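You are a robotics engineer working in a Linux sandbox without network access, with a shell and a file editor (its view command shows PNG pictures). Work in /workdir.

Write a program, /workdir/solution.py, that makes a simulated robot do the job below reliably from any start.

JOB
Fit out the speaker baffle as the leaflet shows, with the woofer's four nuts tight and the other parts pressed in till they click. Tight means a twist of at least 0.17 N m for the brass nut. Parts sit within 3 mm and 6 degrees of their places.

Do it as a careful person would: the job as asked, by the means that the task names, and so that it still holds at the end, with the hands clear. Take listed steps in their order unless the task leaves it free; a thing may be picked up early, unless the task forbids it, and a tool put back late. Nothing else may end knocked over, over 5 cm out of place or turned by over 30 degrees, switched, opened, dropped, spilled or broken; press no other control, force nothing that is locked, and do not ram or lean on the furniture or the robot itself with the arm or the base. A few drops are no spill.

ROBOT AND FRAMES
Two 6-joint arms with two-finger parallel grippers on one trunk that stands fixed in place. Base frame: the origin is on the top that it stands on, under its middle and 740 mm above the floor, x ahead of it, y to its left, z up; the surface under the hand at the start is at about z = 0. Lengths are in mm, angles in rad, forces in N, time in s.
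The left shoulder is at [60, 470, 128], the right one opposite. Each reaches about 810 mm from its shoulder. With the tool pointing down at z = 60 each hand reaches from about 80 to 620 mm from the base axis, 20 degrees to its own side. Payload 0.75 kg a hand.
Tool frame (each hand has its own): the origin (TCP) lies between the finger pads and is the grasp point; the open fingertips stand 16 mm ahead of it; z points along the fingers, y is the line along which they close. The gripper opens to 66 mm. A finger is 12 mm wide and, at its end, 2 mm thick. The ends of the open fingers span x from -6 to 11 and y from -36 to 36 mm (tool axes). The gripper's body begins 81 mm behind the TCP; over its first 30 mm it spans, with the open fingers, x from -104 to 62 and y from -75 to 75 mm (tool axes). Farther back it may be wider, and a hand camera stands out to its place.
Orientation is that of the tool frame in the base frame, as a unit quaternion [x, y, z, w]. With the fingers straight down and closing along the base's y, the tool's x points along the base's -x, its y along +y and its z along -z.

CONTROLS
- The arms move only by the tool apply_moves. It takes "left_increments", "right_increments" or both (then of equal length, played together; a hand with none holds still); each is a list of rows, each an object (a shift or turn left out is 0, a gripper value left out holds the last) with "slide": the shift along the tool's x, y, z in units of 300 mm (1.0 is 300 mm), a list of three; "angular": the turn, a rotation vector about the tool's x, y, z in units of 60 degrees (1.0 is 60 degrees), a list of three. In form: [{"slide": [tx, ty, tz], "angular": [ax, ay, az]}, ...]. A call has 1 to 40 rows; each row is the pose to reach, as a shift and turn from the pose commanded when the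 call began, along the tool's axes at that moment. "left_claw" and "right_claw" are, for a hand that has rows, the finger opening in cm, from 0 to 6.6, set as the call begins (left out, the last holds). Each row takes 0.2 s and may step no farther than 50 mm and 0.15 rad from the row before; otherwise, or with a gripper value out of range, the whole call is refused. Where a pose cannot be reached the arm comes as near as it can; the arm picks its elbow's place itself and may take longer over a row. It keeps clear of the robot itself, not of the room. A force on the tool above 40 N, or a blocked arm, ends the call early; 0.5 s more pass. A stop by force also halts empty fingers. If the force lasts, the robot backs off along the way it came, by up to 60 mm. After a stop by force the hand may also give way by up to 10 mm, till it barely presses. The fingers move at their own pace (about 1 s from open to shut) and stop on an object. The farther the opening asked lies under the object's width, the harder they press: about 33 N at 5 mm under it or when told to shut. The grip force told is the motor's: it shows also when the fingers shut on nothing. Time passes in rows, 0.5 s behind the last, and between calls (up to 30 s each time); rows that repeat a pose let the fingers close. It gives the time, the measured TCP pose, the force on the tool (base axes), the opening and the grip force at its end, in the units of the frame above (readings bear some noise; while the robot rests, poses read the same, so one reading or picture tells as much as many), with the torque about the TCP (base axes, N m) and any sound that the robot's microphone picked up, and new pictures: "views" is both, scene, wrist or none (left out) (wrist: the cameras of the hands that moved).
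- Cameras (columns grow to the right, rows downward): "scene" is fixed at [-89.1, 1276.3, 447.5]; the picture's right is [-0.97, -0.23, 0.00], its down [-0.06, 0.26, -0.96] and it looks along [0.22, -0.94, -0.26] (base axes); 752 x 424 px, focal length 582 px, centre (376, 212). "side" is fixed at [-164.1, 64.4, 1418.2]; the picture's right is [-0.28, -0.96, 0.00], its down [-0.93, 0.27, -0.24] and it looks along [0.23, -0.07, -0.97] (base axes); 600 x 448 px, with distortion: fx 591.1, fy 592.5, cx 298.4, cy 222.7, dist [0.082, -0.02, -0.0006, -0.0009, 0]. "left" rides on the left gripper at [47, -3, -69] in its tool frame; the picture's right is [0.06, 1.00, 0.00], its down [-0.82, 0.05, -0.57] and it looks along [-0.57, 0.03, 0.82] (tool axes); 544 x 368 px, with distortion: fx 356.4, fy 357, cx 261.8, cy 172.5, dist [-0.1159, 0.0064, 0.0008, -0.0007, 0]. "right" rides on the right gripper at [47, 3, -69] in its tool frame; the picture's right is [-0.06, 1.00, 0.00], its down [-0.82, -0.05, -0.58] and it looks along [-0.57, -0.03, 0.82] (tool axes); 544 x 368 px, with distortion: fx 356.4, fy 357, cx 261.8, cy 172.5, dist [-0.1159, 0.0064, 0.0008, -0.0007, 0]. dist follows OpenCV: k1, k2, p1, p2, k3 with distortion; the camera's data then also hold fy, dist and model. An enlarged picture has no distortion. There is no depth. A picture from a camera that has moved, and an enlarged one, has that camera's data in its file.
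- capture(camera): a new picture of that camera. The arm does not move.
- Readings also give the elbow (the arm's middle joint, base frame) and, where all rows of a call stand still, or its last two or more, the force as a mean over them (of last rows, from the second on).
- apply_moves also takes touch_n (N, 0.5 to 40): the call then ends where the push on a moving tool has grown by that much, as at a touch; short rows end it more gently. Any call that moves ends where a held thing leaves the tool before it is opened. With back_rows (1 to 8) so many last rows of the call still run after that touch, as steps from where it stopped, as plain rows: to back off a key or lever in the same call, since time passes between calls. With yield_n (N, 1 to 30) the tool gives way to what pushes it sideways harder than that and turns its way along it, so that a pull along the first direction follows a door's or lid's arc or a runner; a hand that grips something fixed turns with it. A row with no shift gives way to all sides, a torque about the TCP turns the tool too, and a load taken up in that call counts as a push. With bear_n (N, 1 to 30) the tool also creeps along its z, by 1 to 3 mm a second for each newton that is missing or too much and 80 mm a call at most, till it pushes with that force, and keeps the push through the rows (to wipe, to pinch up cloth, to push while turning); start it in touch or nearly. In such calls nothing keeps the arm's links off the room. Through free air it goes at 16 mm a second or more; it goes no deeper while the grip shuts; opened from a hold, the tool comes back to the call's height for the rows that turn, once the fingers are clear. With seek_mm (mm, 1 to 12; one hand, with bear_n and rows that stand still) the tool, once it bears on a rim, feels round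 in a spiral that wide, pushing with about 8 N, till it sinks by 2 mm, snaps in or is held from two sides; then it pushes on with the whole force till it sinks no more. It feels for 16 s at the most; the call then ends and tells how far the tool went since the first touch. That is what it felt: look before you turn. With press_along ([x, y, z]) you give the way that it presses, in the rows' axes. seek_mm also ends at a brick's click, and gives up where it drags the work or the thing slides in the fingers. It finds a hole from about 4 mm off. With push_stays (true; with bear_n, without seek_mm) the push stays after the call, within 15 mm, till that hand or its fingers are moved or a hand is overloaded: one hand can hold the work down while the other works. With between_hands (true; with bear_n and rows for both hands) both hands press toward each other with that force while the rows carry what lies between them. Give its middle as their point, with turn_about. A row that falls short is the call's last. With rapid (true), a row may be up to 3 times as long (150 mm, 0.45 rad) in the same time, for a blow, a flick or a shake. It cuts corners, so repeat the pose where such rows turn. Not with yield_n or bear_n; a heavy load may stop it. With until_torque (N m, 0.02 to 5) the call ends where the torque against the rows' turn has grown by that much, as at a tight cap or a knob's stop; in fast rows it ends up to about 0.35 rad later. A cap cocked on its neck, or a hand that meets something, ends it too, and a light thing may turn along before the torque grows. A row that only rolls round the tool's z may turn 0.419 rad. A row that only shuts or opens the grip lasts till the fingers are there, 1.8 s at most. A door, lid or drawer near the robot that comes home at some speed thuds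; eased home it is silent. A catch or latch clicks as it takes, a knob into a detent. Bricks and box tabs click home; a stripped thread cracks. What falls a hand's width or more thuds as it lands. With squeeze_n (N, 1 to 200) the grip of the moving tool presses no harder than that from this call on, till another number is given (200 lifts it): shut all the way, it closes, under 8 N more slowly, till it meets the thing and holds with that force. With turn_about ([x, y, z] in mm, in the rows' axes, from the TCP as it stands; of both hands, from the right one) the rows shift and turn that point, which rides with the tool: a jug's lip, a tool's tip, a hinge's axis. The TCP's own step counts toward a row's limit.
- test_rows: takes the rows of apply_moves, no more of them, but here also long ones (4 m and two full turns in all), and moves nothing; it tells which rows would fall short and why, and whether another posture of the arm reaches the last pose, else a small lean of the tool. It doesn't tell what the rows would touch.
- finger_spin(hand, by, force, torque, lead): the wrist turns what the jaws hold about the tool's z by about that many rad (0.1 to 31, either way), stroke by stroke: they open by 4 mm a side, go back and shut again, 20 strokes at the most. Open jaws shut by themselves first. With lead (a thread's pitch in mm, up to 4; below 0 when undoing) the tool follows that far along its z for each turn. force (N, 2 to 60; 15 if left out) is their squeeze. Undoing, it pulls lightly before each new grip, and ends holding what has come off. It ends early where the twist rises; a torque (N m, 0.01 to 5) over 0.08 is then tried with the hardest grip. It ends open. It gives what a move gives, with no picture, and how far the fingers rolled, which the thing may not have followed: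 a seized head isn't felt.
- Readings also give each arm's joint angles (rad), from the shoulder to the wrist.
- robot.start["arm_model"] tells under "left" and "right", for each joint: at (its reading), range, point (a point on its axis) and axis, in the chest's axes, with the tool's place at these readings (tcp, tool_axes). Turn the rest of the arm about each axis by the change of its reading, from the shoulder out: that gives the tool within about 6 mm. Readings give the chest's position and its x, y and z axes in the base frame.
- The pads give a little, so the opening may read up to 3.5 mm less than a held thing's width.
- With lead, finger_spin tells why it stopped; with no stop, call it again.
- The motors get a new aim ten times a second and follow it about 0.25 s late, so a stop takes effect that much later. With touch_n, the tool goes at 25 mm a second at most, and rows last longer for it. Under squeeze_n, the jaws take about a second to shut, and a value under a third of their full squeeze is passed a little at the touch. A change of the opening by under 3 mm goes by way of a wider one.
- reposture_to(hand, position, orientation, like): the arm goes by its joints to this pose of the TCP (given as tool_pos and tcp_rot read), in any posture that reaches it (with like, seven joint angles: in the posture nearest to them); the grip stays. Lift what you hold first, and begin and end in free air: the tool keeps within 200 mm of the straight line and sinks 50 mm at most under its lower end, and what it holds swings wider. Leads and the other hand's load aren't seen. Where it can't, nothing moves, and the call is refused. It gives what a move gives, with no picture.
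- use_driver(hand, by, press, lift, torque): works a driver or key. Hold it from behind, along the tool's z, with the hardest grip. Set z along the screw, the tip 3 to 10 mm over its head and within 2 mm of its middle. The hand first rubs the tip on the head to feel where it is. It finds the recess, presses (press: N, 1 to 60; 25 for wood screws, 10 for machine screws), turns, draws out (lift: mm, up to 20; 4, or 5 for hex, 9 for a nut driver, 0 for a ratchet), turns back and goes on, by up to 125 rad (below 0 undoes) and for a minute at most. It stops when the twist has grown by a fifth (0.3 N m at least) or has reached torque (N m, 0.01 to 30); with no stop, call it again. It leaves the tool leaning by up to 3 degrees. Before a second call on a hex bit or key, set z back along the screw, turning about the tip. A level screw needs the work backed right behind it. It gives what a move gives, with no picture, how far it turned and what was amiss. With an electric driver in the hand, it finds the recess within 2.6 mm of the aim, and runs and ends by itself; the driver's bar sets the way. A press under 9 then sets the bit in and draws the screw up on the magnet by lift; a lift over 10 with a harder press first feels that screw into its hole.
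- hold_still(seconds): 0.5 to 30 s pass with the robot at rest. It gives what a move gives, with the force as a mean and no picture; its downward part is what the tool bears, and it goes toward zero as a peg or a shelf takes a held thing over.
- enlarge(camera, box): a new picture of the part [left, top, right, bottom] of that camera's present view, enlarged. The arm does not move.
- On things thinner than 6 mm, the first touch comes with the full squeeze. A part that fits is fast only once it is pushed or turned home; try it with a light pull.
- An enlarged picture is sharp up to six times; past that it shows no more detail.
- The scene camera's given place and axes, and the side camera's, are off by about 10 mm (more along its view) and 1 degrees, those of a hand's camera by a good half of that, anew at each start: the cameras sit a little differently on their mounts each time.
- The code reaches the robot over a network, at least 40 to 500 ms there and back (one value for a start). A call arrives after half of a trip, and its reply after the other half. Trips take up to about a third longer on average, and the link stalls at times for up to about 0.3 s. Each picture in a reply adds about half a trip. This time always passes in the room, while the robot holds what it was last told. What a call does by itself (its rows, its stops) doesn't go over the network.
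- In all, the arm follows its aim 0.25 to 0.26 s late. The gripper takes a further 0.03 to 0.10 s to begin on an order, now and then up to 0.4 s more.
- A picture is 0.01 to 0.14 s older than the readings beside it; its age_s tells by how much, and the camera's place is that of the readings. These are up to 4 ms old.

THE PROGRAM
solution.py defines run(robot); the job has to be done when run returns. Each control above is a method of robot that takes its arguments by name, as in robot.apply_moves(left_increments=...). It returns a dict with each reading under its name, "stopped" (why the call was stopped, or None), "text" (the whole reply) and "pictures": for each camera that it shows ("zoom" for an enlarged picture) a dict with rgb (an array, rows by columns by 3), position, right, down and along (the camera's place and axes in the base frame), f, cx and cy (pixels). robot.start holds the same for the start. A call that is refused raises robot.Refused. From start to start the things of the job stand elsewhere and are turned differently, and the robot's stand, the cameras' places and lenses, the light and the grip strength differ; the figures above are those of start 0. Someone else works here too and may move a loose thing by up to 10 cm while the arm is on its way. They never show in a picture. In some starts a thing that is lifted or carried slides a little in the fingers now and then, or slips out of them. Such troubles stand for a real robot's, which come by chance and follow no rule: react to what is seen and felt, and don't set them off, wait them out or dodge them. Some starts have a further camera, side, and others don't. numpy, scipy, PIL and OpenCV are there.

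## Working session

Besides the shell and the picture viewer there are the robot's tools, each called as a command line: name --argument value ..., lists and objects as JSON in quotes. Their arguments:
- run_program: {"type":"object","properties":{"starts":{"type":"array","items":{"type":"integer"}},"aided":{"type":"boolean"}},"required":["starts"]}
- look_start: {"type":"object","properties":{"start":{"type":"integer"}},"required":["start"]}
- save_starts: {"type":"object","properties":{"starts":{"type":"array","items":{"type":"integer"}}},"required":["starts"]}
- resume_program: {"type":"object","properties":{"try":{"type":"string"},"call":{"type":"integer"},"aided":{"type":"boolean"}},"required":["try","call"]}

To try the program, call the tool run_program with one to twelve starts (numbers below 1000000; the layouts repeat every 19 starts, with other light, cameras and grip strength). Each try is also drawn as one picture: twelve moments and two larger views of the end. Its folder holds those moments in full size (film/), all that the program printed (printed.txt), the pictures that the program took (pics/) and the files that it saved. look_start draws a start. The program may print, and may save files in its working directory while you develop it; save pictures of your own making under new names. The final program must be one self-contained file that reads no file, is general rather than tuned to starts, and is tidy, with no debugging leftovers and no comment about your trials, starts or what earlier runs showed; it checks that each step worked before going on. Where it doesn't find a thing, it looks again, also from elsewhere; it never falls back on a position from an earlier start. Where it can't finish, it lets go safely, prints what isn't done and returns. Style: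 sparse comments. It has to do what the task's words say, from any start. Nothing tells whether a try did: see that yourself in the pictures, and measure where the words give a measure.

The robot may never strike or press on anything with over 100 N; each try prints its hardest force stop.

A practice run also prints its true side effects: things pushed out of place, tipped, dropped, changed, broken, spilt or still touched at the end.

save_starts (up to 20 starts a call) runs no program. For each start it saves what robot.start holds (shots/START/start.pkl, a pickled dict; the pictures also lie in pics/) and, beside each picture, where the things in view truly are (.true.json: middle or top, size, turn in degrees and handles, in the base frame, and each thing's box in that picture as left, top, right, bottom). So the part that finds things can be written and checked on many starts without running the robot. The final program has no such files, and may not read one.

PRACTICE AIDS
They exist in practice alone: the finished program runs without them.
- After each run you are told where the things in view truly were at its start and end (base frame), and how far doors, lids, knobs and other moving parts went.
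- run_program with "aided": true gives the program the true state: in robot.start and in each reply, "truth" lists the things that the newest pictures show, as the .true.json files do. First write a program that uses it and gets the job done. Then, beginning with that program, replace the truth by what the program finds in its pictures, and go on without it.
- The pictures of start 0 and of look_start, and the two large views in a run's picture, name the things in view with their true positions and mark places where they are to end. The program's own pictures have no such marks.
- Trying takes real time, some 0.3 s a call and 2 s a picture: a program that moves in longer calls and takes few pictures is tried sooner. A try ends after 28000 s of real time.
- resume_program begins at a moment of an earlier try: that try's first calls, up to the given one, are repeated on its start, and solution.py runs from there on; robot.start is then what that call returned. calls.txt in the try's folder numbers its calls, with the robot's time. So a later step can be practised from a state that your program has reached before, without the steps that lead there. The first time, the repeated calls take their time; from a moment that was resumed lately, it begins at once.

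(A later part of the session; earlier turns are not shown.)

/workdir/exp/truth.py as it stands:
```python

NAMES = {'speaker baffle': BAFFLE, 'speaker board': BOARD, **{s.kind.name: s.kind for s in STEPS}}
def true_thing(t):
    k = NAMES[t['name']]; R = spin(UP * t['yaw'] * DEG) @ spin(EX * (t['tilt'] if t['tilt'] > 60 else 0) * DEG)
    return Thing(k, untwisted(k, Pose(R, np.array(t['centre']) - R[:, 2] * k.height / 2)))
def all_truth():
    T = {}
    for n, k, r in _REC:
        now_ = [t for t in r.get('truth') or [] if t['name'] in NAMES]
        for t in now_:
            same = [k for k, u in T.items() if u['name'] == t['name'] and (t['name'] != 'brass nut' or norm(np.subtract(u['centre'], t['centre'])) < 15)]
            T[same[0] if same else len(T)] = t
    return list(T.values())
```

run_program --starts '[57,60,61,65,66,68,70,71,75,72]' --aided true

```text
start 57: the program ran to its end; ended at 1167 s after 867 calls; force stops 0; side effects: none; picture: runs/028_start57/film.png
truly, at the start (base frame, mm): speaker baffle middle [315.0, 80.0, 29.0], turned -90.0 degrees; woofer middle [375.0, 345.0, 38.0], turned -86.0 degrees; brass nut middle [196.0, 457.0, 10.0], turned -167.0 degrees; brass nut middle [141.0, 351.0, 9.0], turned 54.0 degrees; brass nut middle [258.0, 485.0, 9.0], turned -165.0 degrees; brass nut middle [260.0, 382.0, 18.0], turned -78.0 degrees; tweeter middle [121.0, -329.0, 16.0], turned -14.0 degrees; port tube middle [314.0, -362.0, 33.0], turned -6.0 degrees; crossover board middle [342.0, -140.0, 22.0], turned -90.0 degrees; large coil middle [342.0, -210.0, 20.0], turned -90.0 degrees; small coil middle [250.0, -274.0, 18.0], turned -165.0 degrees; large capacitor middle [357.0, -285.0, 26.0], turned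 50.0 degrees; small capacitor middle [439.0, -3.0, 22.0], turned 18.0 degrees; resistor middle [136.0, -248.0, 8.0], turned 1.0 degrees; speaker board middle [330.0, 80.0, 5.0], turned -90.0 degrees; speaker leaflet middle [580.0, 50.0, 133.0], turned -93.0 degrees
truly, at the end (base frame, mm): speaker baffle middle [316.0, 80.0, 29.0], turned -90.0 degrees; woofer middle [316.0, 161.0, 62.0], turned -90.0 degrees; brass nut middle [263.0, 109.0, 44.0], turned 138.0 degrees; brass nut middle [369.0, 108.0, 44.0], turned 25.0 degrees; brass nut middle [370.0, 214.0, 44.0], turned 165.0 degrees; brass nut middle [264.0, 215.0, 44.0], turned -156.0 degrees; tweeter middle [304.0, 46.0, 39.0], turned -12.0 degrees; port tube middle [375.0, 37.0, 52.0], turned 33.0 degrees; crossover board middle [315.0, -39.0, 46.0], turned -90.0 degrees; large coil middle [379.0, -40.0, 56.0], turned -77.0 degrees; small coil middle [333.0, -39.0, 54.0], turned 172.0 degrees; large capacitor middle [295.0, -39.0, 62.0], turned -27.0 degrees; small capacitor middle [267.0, -39.0, 58.0], turned 9.0 degrees; resistor middle [240.0, -39.0, 52.0], turned 89.0 degrees; blue t-shirt middle [545.0, -414.0, 60.0]; laundry tub middle [535.0, -413.0, 40.0], turned -90.0 degrees
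The baffle is fitted out.

start 60: the program ran to its end; ended at 1274 s after 798 calls; force stops 0; side effects: none; picture: runs/028_start60/film.png
truly, at the start (base frame, mm): speaker baffle middle [265.0, 180.0, 29.0], turned -90.0 degrees; woofer middle [325.0, 445.0, 38.0], turned -86.0 degrees; brass nut middle [197.0, 478.0, 18.0], turned -2.0 degrees; brass nut middle [65.0, 607.0, 9.0], turned 178.0 degrees; brass nut middle [389.0, 272.0, 18.0], turned -170.0 degrees; brass nut middle [247.0, 555.0, 18.0], turned 121.0 degrees; tweeter middle [363.0, -115.0, 25.0], turned -90.0 degrees; port tube middle [33.0, -198.0, 33.0], turned -129.0 degrees; crossover board middle [292.0, -40.0, 22.0], turned -90.0 degrees; large coil middle [250.0, -314.0, 11.0], turned 149.0 degrees; small coil middle [302.0, -135.0, 18.0], turned -127.0 degrees; large capacitor middle [245.0, -168.0, 26.0], turned -90.0 degrees; small capacitor middle [192.0, -226.0, 13.0], turned -140.0 degrees; resistor middle [303.0, -184.0, 17.0], turned 159.0 degrees; speaker board middle [280.0, 180.0, 5.0], turned -90.0 degrees; blue t-shirt middle [495.0, -314.0, 60.0]
truly, at the end (base frame, mm): speaker baffle middle [269.0, 196.0, 29.0], turned -95.0 degrees; woofer middle [277.0, 278.0, 62.0], turned -95.0 degrees; brass nut middle [334.0, 325.0, 44.0], turned 37.0 degrees; brass nut middle [219.0, 230.0, 44.0], turned 9.0 degrees; tweeter middle [363.0, -115.0, 25.0], turned -90.0 degrees; port tube middle [33.0, -198.0, 33.0], turned -129.0 degrees; crossover board middle [292.0, -40.0, 22.0], turned -90.0 degrees; large coil middle [250.0, -314.0, 11.0], turned 149.0 degrees; small coil middle [302.0, -135.0, 18.0], turned -127.0 degrees; large capacitor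 middle [245.0, -168.0, 26.0], turned -90.0 degrees; small capacitor middle [192.0, -226.0, 13.0], turned -140.0 degrees; resistor middle [303.0, -184.0, 17.0], turned 159.0 degrees; blue t-shirt middle [495.0, -314.0, 60.0]; laundry tub middle [485.0, -313.0, 40.0], turned -90.0 degrees; speaker board middle [280.0, 180.0, 5.0], turned -90.0 degrees; red t-shirt middle [488.0, 668.0, 50.0]
Stopped, because the left hand fell short.
Not done: port tube, tweeter, crossover board, large coil, small coil, resistor, small capacitor, large capacitor.

start 61: the program ran to its end; ended at 1545 s after 897 calls; force stops 0; side effects: none; picture: runs/028_start61/film.png
truly, at the start (base frame, mm): speaker baffle middle [315.0, 180.0, 29.0], turned -90.0 degrees; woofer middle [375.0, 445.0, 38.0], turned -86.0 degrees; brass nut middle [274.0, 474.0, 18.0], turned -124.0 degrees; brass nut middle [167.0, 608.0, 9.0], turned 11.0 degrees; brass nut middle [215.0, 555.0, 18.0], turned -1.0 degrees; brass nut middle [327.0, 542.0, 18.0], turned 109.0 degrees; tweeter middle [413.0, -115.0, 25.0], turned -90.0 degrees; port tube middle [249.0, -180.0, 42.0], turned 77.0 degrees; crossover board middle [342.0, -40.0, 22.0], turned -90.0 degrees; large coil middle [244.0, -280.0, 11.0], turned 130.0 degrees; small coil middle [119.0, -162.0, 9.0], turned 118.0 degrees; large capacitor middle [338.0, -195.0, 26.0], turned 39.0 degrees; small capacitor middle [451.0, 60.0, 22.0], turned -50.0 degrees; resistor middle [70.0, -184.0, 8.0], turned -97.0 degrees; speaker board middle [330.0, 180.0, 5.0], turned -90.0 degrees; speaker leaflet middle [590.0, 197.0, 133.0], turned -90.0 degrees
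truly, at the end (base frame, mm): speaker baffle middle [311.0, 187.0, 29.0], turned -93.0 degrees; woofer middle [315.0, 269.0, 62.0], turned -93.0 degrees; brass nut middle [265.0, 325.0, 44.0], turned 168.0 degrees; brass nut middle [371.0, 320.0, 44.0], turned -92.0 degrees; brass nut middle [259.0, 219.0, 44.0], turned -117.0 degrees; brass nut middle [365.0, 214.0, 44.0], turned -2.0 degrees; tweeter middle [297.0, 154.0, 39.0], turned -12.0 degrees; port tube middle [369.0, 143.0, 52.0], turned 132.0 degrees; crossover board middle [305.0, 69.0, 46.0], turned -93.0 degrees; large coil middle [369.0, 65.0, 56.0], turned 132.0 degrees; small coil middle [323.0, 68.0, 54.0], turned 86.0 degrees; large capacitor middle [286.0, 69.0, 62.0], turned 83.0 degrees; small capacitor middle [257.0, 71.0, 58.0], turned -28.0 degrees; resistor middle [230.0, 73.0, 52.0], turned -93.0 degrees; speaker board middle [330.0, 180.0, 5.0], turned -90.0 degrees; blue t-shirt middle [545.0, -314.0, 60.0]
The baffle is fitted out.

start 65: the program ran to its end; ended at 1247 s after 639 calls; force stops 0; side effects: speaker nut2 on the floor; picture: runs/028_start65/film.png
truly, at the start (base frame, mm): speaker baffle middle [315.0, 180.0, 29.0], turned -90.0 degrees; woofer middle [375.0, 445.0, 38.0], turned -86.0 degrees; brass nut middle [269.0, 484.0, 18.0], turned 73.0 degrees; brass nut middle [174.0, 555.0, 9.0], turned 70.0 degrees; brass nut middle [322.0, 628.0, 9.0], turned 65.0 degrees; brass nut middle [289.0, 558.0, 18.0], turned -116.0 degrees; tweeter middle [413.0, -115.0, 25.0], turned -90.0 degrees; port tube middle [207.0, -256.0, 33.0], turned -127.0 degrees; crossover board middle [342.0, -40.0, 22.0], turned -90.0 degrees; large coil middle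 [331.0, -139.0, 20.0], turned -31.0 degrees; small coil middle [462.0, 87.0, 15.0], turned 66.0 degrees; large capacitor middle [135.0, -176.0, 17.0], turned 7.0 degrees; small capacitor middle [337.0, -277.0, 13.0], turned 116.0 degrees; resistor middle [221.0, -176.0, 17.0], turned -112.0 degrees; speaker board middle [330.0, 180.0, 5.0], turned -90.0 degrees; speaker leaflet middle [597.0, 179.0, 133.0], turned -89.0 degrees
truly, at the end (base frame, mm): speaker baffle middle [317.0, 179.0, 29.0], turned -91.0 degrees; woofer middle [318.0, 260.0, 62.0], turned -91.0 degrees; brass nut middle [266.0, 315.0, 44.0], turned 7.0 degrees; brass nut middle [264.0, 209.0, 44.0], turned -77.0 degrees; brass nut middle [204.0, 1585.0, -729.0], turned 42.0 degrees; brass nut middle [370.0, 207.0, 44.0], turned 145.0 degrees; tweeter middle [413.0, -115.0, 25.0], turned -90.0 degrees; port tube middle [207.0, -256.0, 33.0], turned -127.0 degrees; crossover board middle [342.0, -40.0, 22.0], turned -90.0 degrees; large coil middle [331.0, -139.0, 20.0], turned -31.0 degrees; small coil middle [463.0, 87.0, 15.0], turned 66.0 degrees; large capacitor middle [135.0, -176.0, 17.0], turned 7.0 degrees; small capacitor middle [337.0, -277.0, 13.0], turned 116.0 degrees; resistor middle [221.0, -176.0, 17.0], turned -112.0 degrees; speaker board middle [330.0, 180.0, 5.0], turned -90.0 degrees; blue t-shirt middle [545.0, -314.0, 60.0]
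Stopped, because the brass nut has moved.
Not done: brass nut, port tube, tweeter, crossover board, large coil, small coil, resistor, small capacitor, large capacitor.

start 66: the program ran to its end; ended at 1616 s after 907 calls; force stops 0; side effects: none; picture: runs/028_start66/film.png
truly, at the start (base frame, mm): speaker baffle middle [385.0, -238.0, 29.0], turned -91.0 degrees; woofer middle [375.0, 45.0, 38.0], turned -86.0 degrees; brass nut middle [276.0, 71.0, 18.0], turned 119.0 degrees; brass nut middle [176.0, 188.0, 9.0], turned 65.0 degrees; brass nut middle [162.0, 93.0, 9.0], turned 136.0 degrees; brass nut middle [221.0, 109.0, 18.0], turned -120.0 degrees; tweeter middle [413.0, -515.0, 25.0], turned -90.0 degrees; port tube middle [350.0, -591.0, 42.0], turned 172.0 degrees; crossover board middle [342.0, -440.0, 22.0], turned -90.0 degrees; large coil middle [342.0, -510.0, 20.0], turned -90.0 degrees; small coil middle [107.0, -613.0, 9.0], turned -132.0 degrees; large capacitor middle [241.0, -642.0, 17.0], turned 7.0 degrees; small capacitor middle [294.0, -519.0, 22.0], turned 47.0 degrees; resistor middle [294.0, -588.0, 17.0], turned -40.0 degrees; red t-shirt middle [538.0, 268.0, 50.0]; laundry tub middle [535.0, 273.0, 40.0], turned -90.0 degrees
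truly, at the end (base frame, mm): speaker baffle middle [389.0, -238.0, 26.0], turned -92.0 degrees; woofer middle [393.0, -156.0, 59.0], turned -92.0 degrees; brass nut middle [340.0, -102.0, 44.0], turned 107.0 degrees; brass nut middle [446.0, -104.0, 39.0], turned 99.0 degrees; brass nut middle [337.0, -208.0, 44.0], turned 51.0 degrees; brass nut middle [443.0, -210.0, 39.0], turned 173.0 degrees; tweeter middle [376.0, -272.0, 36.0], turned -49.0 degrees; port tube middle [448.0, -282.0, 46.0], turned -94.0 degrees; crossover board middle [386.0, -357.0, 43.0], turned -92.0 degrees; large coil middle [451.0, -359.0, 50.0], turned -64.0 degrees; small coil middle [404.0, -357.0, 50.0], turned -32.0 degrees; large capacitor middle [368.0, -357.0, 60.0], turned 66.0 degrees; small capacitor middle [339.0, -356.0, 57.0], turned 76.0 degrees; resistor middle [312.0, -355.0, 53.0], turned 89.0 degrees; speaker board middle [329.0, -220.0, 5.0], turned -90.0 degrees; red t-shirt middle [538.0, 268.0, 50.0]
The baffle is fitted out.

start 68: the program ran to its end; ended at 1332 s after 792 calls; force stops 0; side effects: none; picture: runs/028_start68/film.png
truly, at the start (base frame, mm): speaker baffle middle [315.0, 80.0, 29.0], turned -90.0 degrees; woofer middle [375.0, 345.0, 38.0], turned -86.0 degrees; brass nut middle [210.0, 453.0, 18.0], turned 91.0 degrees; brass nut middle [290.0, 502.0, 9.0], turned -27.0 degrees; brass nut middle [168.0, 361.0, 9.0], turned -92.0 degrees; brass nut middle [267.0, 315.0, 18.0], turned 13.0 degrees; tweeter middle [224.0, -382.0, 16.0], turned -52.0 degrees; port tube middle [387.0, -271.0, 42.0], turned 19.0 degrees; crossover board middle [342.0, -140.0, 22.0], turned -90.0 degrees; large coil middle [342.0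, -210.0, 20.0], turned -90.0 degrees; small coil middle [249.0, -284.0, 18.0], turned 85.0 degrees; large capacitor middle [467.0, -16.0, 17.0], turned 134.0 degrees; small capacitor middle [183.0, -275.0, 8.0], turned 77.0 degrees; resistor middle [306.0, -370.0, 8.0], turned -65.0 degrees; speaker board middle [330.0, 80.0, 5.0], turned -90.0 degrees; blue t-shirt middle [545.0, -414.0, 60.0]
truly, at the end (base frame, mm): speaker baffle middle [313.0, 83.0, 29.0], turned -92.0 degrees; woofer middle [315.0, 164.0, 62.0], turned -92.0 degrees; brass nut middle [261.0, 113.0, 44.0], turned -13.0 degrees; brass nut middle [369.0, 216.0, 44.0], turned -114.0 degrees; brass nut middle [367.0, 110.0, 44.0], turned -138.0 degrees; brass nut middle [263.0, 219.0, 44.0], turned -33.0 degrees; tweeter middle [300.0, 49.0, 39.0], turned -27.0 degrees; port tube middle [372.0, 39.0, 52.0], turned -15.0 degrees; crossover board middle [310.0, -36.0, 46.0], turned -91.0 degrees; large coil middle [374.0, -38.0, 56.0], turned -76.0 degrees; small coil middle [328.0, -37.0, 54.0], turned 73.0 degrees; large capacitor middle [290.0, -36.0, 62.0], turned 142.0 degrees; small capacitor middle [262.0, -35.0, 58.0], turned 36.0 degrees; resistor middle [235.0, -34.0, 52.0], turned -92.0 degrees; blue t-shirt middle [545.0, -414.0, 60.0]; laundry tub middle [535.0, -413.0, 40.0], turned -90.0 degrees
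The baffle is fitted out.

start 70: the program ran to its end; ended at 2091 s after 1125 calls; force stops 0; side effects: speaker nut2 on the floor; picture: runs/028_start70/film.png
truly, at the start (base frame, mm): speaker baffle middle [315.0, -220.0, 29.0], turned -90.0 degrees; woofer middle [375.0, 45.0, 38.0], turned -86.0 degrees; brass nut middle [469.0, -143.0, 9.0], turned -157.0 degrees; brass nut middle [347.0, 155.0, 18.0], turned -33.0 degrees; brass nut middle [117.0, 169.0, 9.0], turned -40.0 degrees; brass nut middle [99.0, 49.0, 9.0], turned 2.0 degrees; tweeter middle [229.0, -625.0, 16.0], turned -163.0 degrees; port tube middle [284.0, -703.0, 33.0], turned -67.0 degrees; crossover board middle [342.0, -440.0, 22.0], turned -90.0 degrees; large coil middle [91.0, -605.0, 11.0], turned 15.0 degrees; small coil middle [159.0, -293.0, 9.0], turned 28.0 degrees; large capacitor middle [373.0, -528.0, 26.0], turned 169.0 degrees; small capacitor middle [289.0, -500.0, 22.0], turned 78.0 degrees; resistor middle [361.0, -592.0, 17.0], turned -118.0 degrees; red t-shirt middle [538.0, 268.0, 50.0]; laundry tub middle [535.0, 273.0, 40.0], turned -90.0 degrees
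truly, at the end (base frame, mm): speaker baffle middle [304.0, -231.0, 29.0], turned -89.0 degrees; woofer middle [302.0, -148.0, 62.0], turned -89.0 degrees; brass nut middle [250.0, -203.0, 44.0], turned 38.0 degrees; brass nut middle [356.0, -200.0, 44.0], turned -42.0 degrees; brass nut middle [-552.0, -713.0, -729.0], turned -84.0 degrees; brass nut middle [248.0, -97.0, 44.0], turned -36.0 degrees; tweeter middle [229.0, -625.0, 16.0], turned -163.0 degrees; port tube middle [284.0, -703.0, 33.0], turned -67.0 degrees; crossover board middle [342.0, -440.0, 22.0], turned -90.0 degrees; large coil middle [91.0, -605.0, 11.0], turned 15.0 degrees; small coil middle [159.0, -293.0, 9.0], turned 28.0 degrees; large capacitor middle [373.0, -528.0, 26.0], turned 169.0 degrees; small capacitor middle [289.0, -500.0, 22.0], turned 78.0 degrees; resistor middle [361.0, -592.0, 17.0], turned -118.0 degrees; speaker board middle [330.0, -220.0, 5.0], turned -90.0 degrees; red t-shirt middle [538.0, 268.0, 50.0]
Stopped, because the fingers missed the brass nut.
Not done: brass nut, port tube, tweeter, crossover board, large coil, small coil, resistor, small capacitor, large capacitor.

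start 71: the program ran to its end; ended at 1689 s after 942 calls; force stops 1, the hardest at 41 N; side effects: none; picture: runs/028_start71/film.png
truly, at the start (base frame, mm): speaker baffle middle [315.0, -20.0, 29.0], turned -90.0 degrees; woofer middle [375.0, 245.0, 38.0], turned -86.0 degrees; brass nut middle [440.0, -12.0, 18.0], turned -16.0 degrees; brass nut middle [172.0, 348.0, 9.0], turned -122.0 degrees; brass nut middle [341.0, 342.0, 18.0], turned 60.0 degrees; brass nut middle [215.0, 380.0, 9.0], turned -3.0 degrees; tweeter middle [413.0, -315.0, 25.0], turned -90.0 degrees; port tube middle [284.0, -464.0, 33.0], turned 100.0 degrees; crossover board middle [342.0, -240.0, 22.0], turned -90.0 degrees; large coil middle [342.0, -310.0, 20.0], turned -90.0 degrees; small coil middle [156.0, -9.0, 9.0], turned -135.0 degrees; large capacitor middle [335.0, -373.0, 26.0], turned 77.0 degrees; small capacitor middle [464.0, -183.0, 13.0], turned -63.0 degrees; resistor middle [230.0, -404.0, 15.0], turned -141.0 degrees; speaker board middle [330.0, -20.0, 5.0], turned -90.0 degrees; speaker leaflet middle [598.0, -4.0, 133.0], turned -87.0 degrees
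truly, at the end (base frame, mm): speaker baffle middle [309.0, -13.0, 29.0], turned -91.0 degrees; woofer middle [311.0, 69.0, 62.0], turned -91.0 degrees; brass nut middle [259.0, 123.0, 44.0], turned -90.0 degrees; brass nut middle [257.0, 17.0, 44.0], turned -167.0 degrees; brass nut middle [363.0, 15.0, 44.0], turned -90.0 degrees; brass nut middle [365.0, 121.0, 44.0], turned -4.0 degrees; tweeter middle [297.0, -47.0, 39.0], turned -48.0 degrees; port tube middle [368.0, -56.0, 52.0], turned 144.0 degrees; crossover board middle [307.0, -132.0, 46.0], turned -91.0 degrees; large coil middle [371.0, -133.0, 56.0], turned -63.0 degrees; small coil middle [325.0, -132.0, 54.0], turned 165.0 degrees; large capacitor middle [287.0, -131.0, 62.0], turned 20.0 degrees; small capacitor middle [259.0, -131.0, 58.0], turned 140.0 degrees; resistor middle [232.0, -130.0, 52.0], turned -92.0 degrees; red t-shirt middle [538.0, 468.0, 50.0]; laundry tub middle [535.0, 473.0, 40.0], turned -90.0 degrees
The baffle is fitted out.

start 75: the program ran to its end; ended at 1620 s after 922 calls; force stops 0; side effects: none; picture: runs/028_start75/film.png
truly, at the start (base frame, mm): speaker baffle middle [265.0, 230.0, 29.0], turned -90.0 degrees; woofer middle [325.0, 495.0, 38.0], turned -86.0 degrees; brass nut middle [124.0, 600.0, 9.0], turned -128.0 degrees; brass nut middle [248.0, 633.0, 9.0], turned -77.0 degrees; brass nut middle [317.0, 596.0, 18.0], turned -172.0 degrees; brass nut middle [48.0, 644.0, 9.0], turned 10.0 degrees; tweeter middle [255.0, -227.0, 16.0], turned 90.0 degrees; port tube middle [173.0, -232.0, 18.0], turned -180.0 degrees; crossover board middle [292.0, 10.0, 22.0], turned -90.0 degrees; large coil middle [292.0, -60.0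, 20.0], turned -90.0 degrees; small coil middle [180.0, -106.0, 18.0], turned -166.0 degrees; large capacitor middle [245.0, -118.0, 26.0], turned -90.0 degrees; small capacitor middle [383.0, 62.0, 22.0], turned 165.0 degrees; resistor middle [108.0, 275.0, 8.0], turned -71.0 degrees; speaker board middle [280.0, 230.0, 5.0], turned -90.0 degrees; speaker leaflet middle [560.0, 203.0, 133.0], turned -87.0 degrees
truly, at the end (base frame, mm): speaker baffle middle [263.0, 233.0, 29.0], turned -92.0 degrees; woofer middle [266.0, 314.0, 62.0], turned -92.0 degrees; brass nut middle [214.0, 369.0, 44.0], turned 116.0 degrees; brass nut middle [211.0, 263.0, 44.0], turned 155.0 degrees; brass nut middle [317.0, 260.0, 44.0], turned -156.0 degrees; brass nut middle [320.0, 366.0, 44.0], turned -109.0 degrees; tweeter middle [250.0, 199.0, 39.0], turned 20.0 degrees; port tube middle [322.0, 189.0, 52.0], turned 28.0 degrees; crossover board middle [260.0, 114.0, 46.0], turned -92.0 degrees; large coil middle [324.0, 112.0, 56.0], turned -67.0 degrees; small coil middle [278.0, 113.0, 54.0], turned -130.0 degrees; large capacitor middle [240.0, 114.0, 62.0], turned -44.0 degrees; small capacitor middle [212.0, 115.0, 58.0], turned -177.0 degrees; resistor middle [185.0, 116.0, 52.0], turned -92.0 degrees; speaker board middle [281.0, 230.0, 5.0], turned -90.0 degrees; blue t-shirt middle [495.0, -264.0, 60.0]
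The baffle is fitted out.

start 72: the program ran to its end; ended at 1284 s after 809 calls; force stops 0; side effects: none; picture: runs/028_start72/film.png
truly, at the start (base frame, mm): speaker baffle middle [315.0, -220.0, 29.0], turned -90.0 degrees; woofer middle [346.0, 86.0, 38.0], turned -2.0 degrees; brass nut middle [452.0, -65.0, 18.0], turned 117.0 degrees; brass nut middle [219.0, 92.0, 18.0], turned -170.0 degrees; brass nut middle [277.0, 249.0, 9.0], turned 98.0 degrees; brass nut middle [128.0, 115.0, 9.0], turned 157.0 degrees; tweeter middle [462.0, -331.0, 23.0], turned -12.0 degrees; port tube middle [305.0, -618.0, 33.0], turned 11.0 degrees; crossover board middle [342.0, -440.0, 22.0], turned -90.0 degrees; large coil middle [344.0, -530.0, 20.0], turned -145.0 degrees; small coil middle [278.0, -505.0, 18.0], turned -90.0 degrees; large capacitor middle [216.0, -628.0, 17.0], turned -10.0 degrees; small capacitor middle [474.0, -417.0, 8.0], turned -84.0 degrees; resistor middle [161.0, -600.0, 8.0], turned 101.0 degrees; speaker board middle [330.0, -220.0, 5.0], turned -90.0 degrees; red t-shirt middle [538.0, 268.0, 50.0]
truly, at the end (base frame, mm): speaker baffle middle [310.0, -220.0, 29.0], turned -90.0 degrees; woofer middle [310.0, -137.0, 62.0], turned 0.0 degrees; brass nut middle [363.0, -190.0, 44.0], turned 95.0 degrees; brass nut middle [257.0, -85.0, 44.0], turned 136.0 degrees; brass nut middle [363.0, -84.0, 44.0], turned 46.0 degrees; brass nut middle [257.0, -191.0, 44.0], turned 99.0 degrees; tweeter middle [298.0, -254.0, 39.0], turned -161.0 degrees; port tube middle [370.0, -261.0, 52.0], turned 84.0 degrees; crossover board middle [311.0, -339.0, 46.0], turned -90.0 degrees; large coil middle [375.0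, -339.0, 56.0], turned -107.0 degrees; small coil middle [329.0, -339.0, 54.0], turned -60.0 degrees; large capacitor middle [292.0, -339.0, 62.0], turned 73.0 degrees; small capacitor middle [263.0, -339.0, 58.0], turned 21.0 degrees; resistor middle [236.0, -339.0, 52.0], turned -90.0 degrees; speaker board middle [330.0, -220.0, 5.0], turned -90.0 degrees; red t-shirt middle [538.0, 268.0, 50.0]
The baffle is fitted out.
```

```bash
cd /workdir; ls; wc src/*.py; cat build.sh dev.sh; ls runs | tail -15
```

```text
__pycache__
build.sh
dev.py
dev.sh
exp
lib.py
mont.py
pics
runs
shots
solution.py
src
src_old
start0
tmp
tools_m.py
    91    257   2111 src/a_math.py
    94    672   4713 src/b_shape.py
    47    321   2354 src/c_kin.py
   189   1286   9563 src/d_view.py
   149    935   6835 src/e_kinds.py
   385   2405  19430 src/f_arm.py
   130    781   6224 src/g_bench.py
   152   1270   9408 src/h_plan.py
   106    732   5783 src/i_hands.py
   228   1781  14751 src/j_scout.py
   323   2030  17492 src/k_fit.py
   114    417   4559 src/l_job.py
  2008  12887 103223 total
#!/bin/bash
# build.sh [extra files]: solution.py = src/*.py + extras
cat src/*.py "$@" > solution.py && python3 -m py_compile solution.py && wc -l solution.py
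#!/bin/bash
cd /workdir && ./build.sh exp/dev_tail.py exp/truth.py exp/dev_run.py "$@"
027_start40
027_start44
027_start45
027_start50
027_start55
028_start57
028_start60
028_start61
028_start65
028_start66
028_start68
028_start70
028_start71
028_start72
028_start75
```

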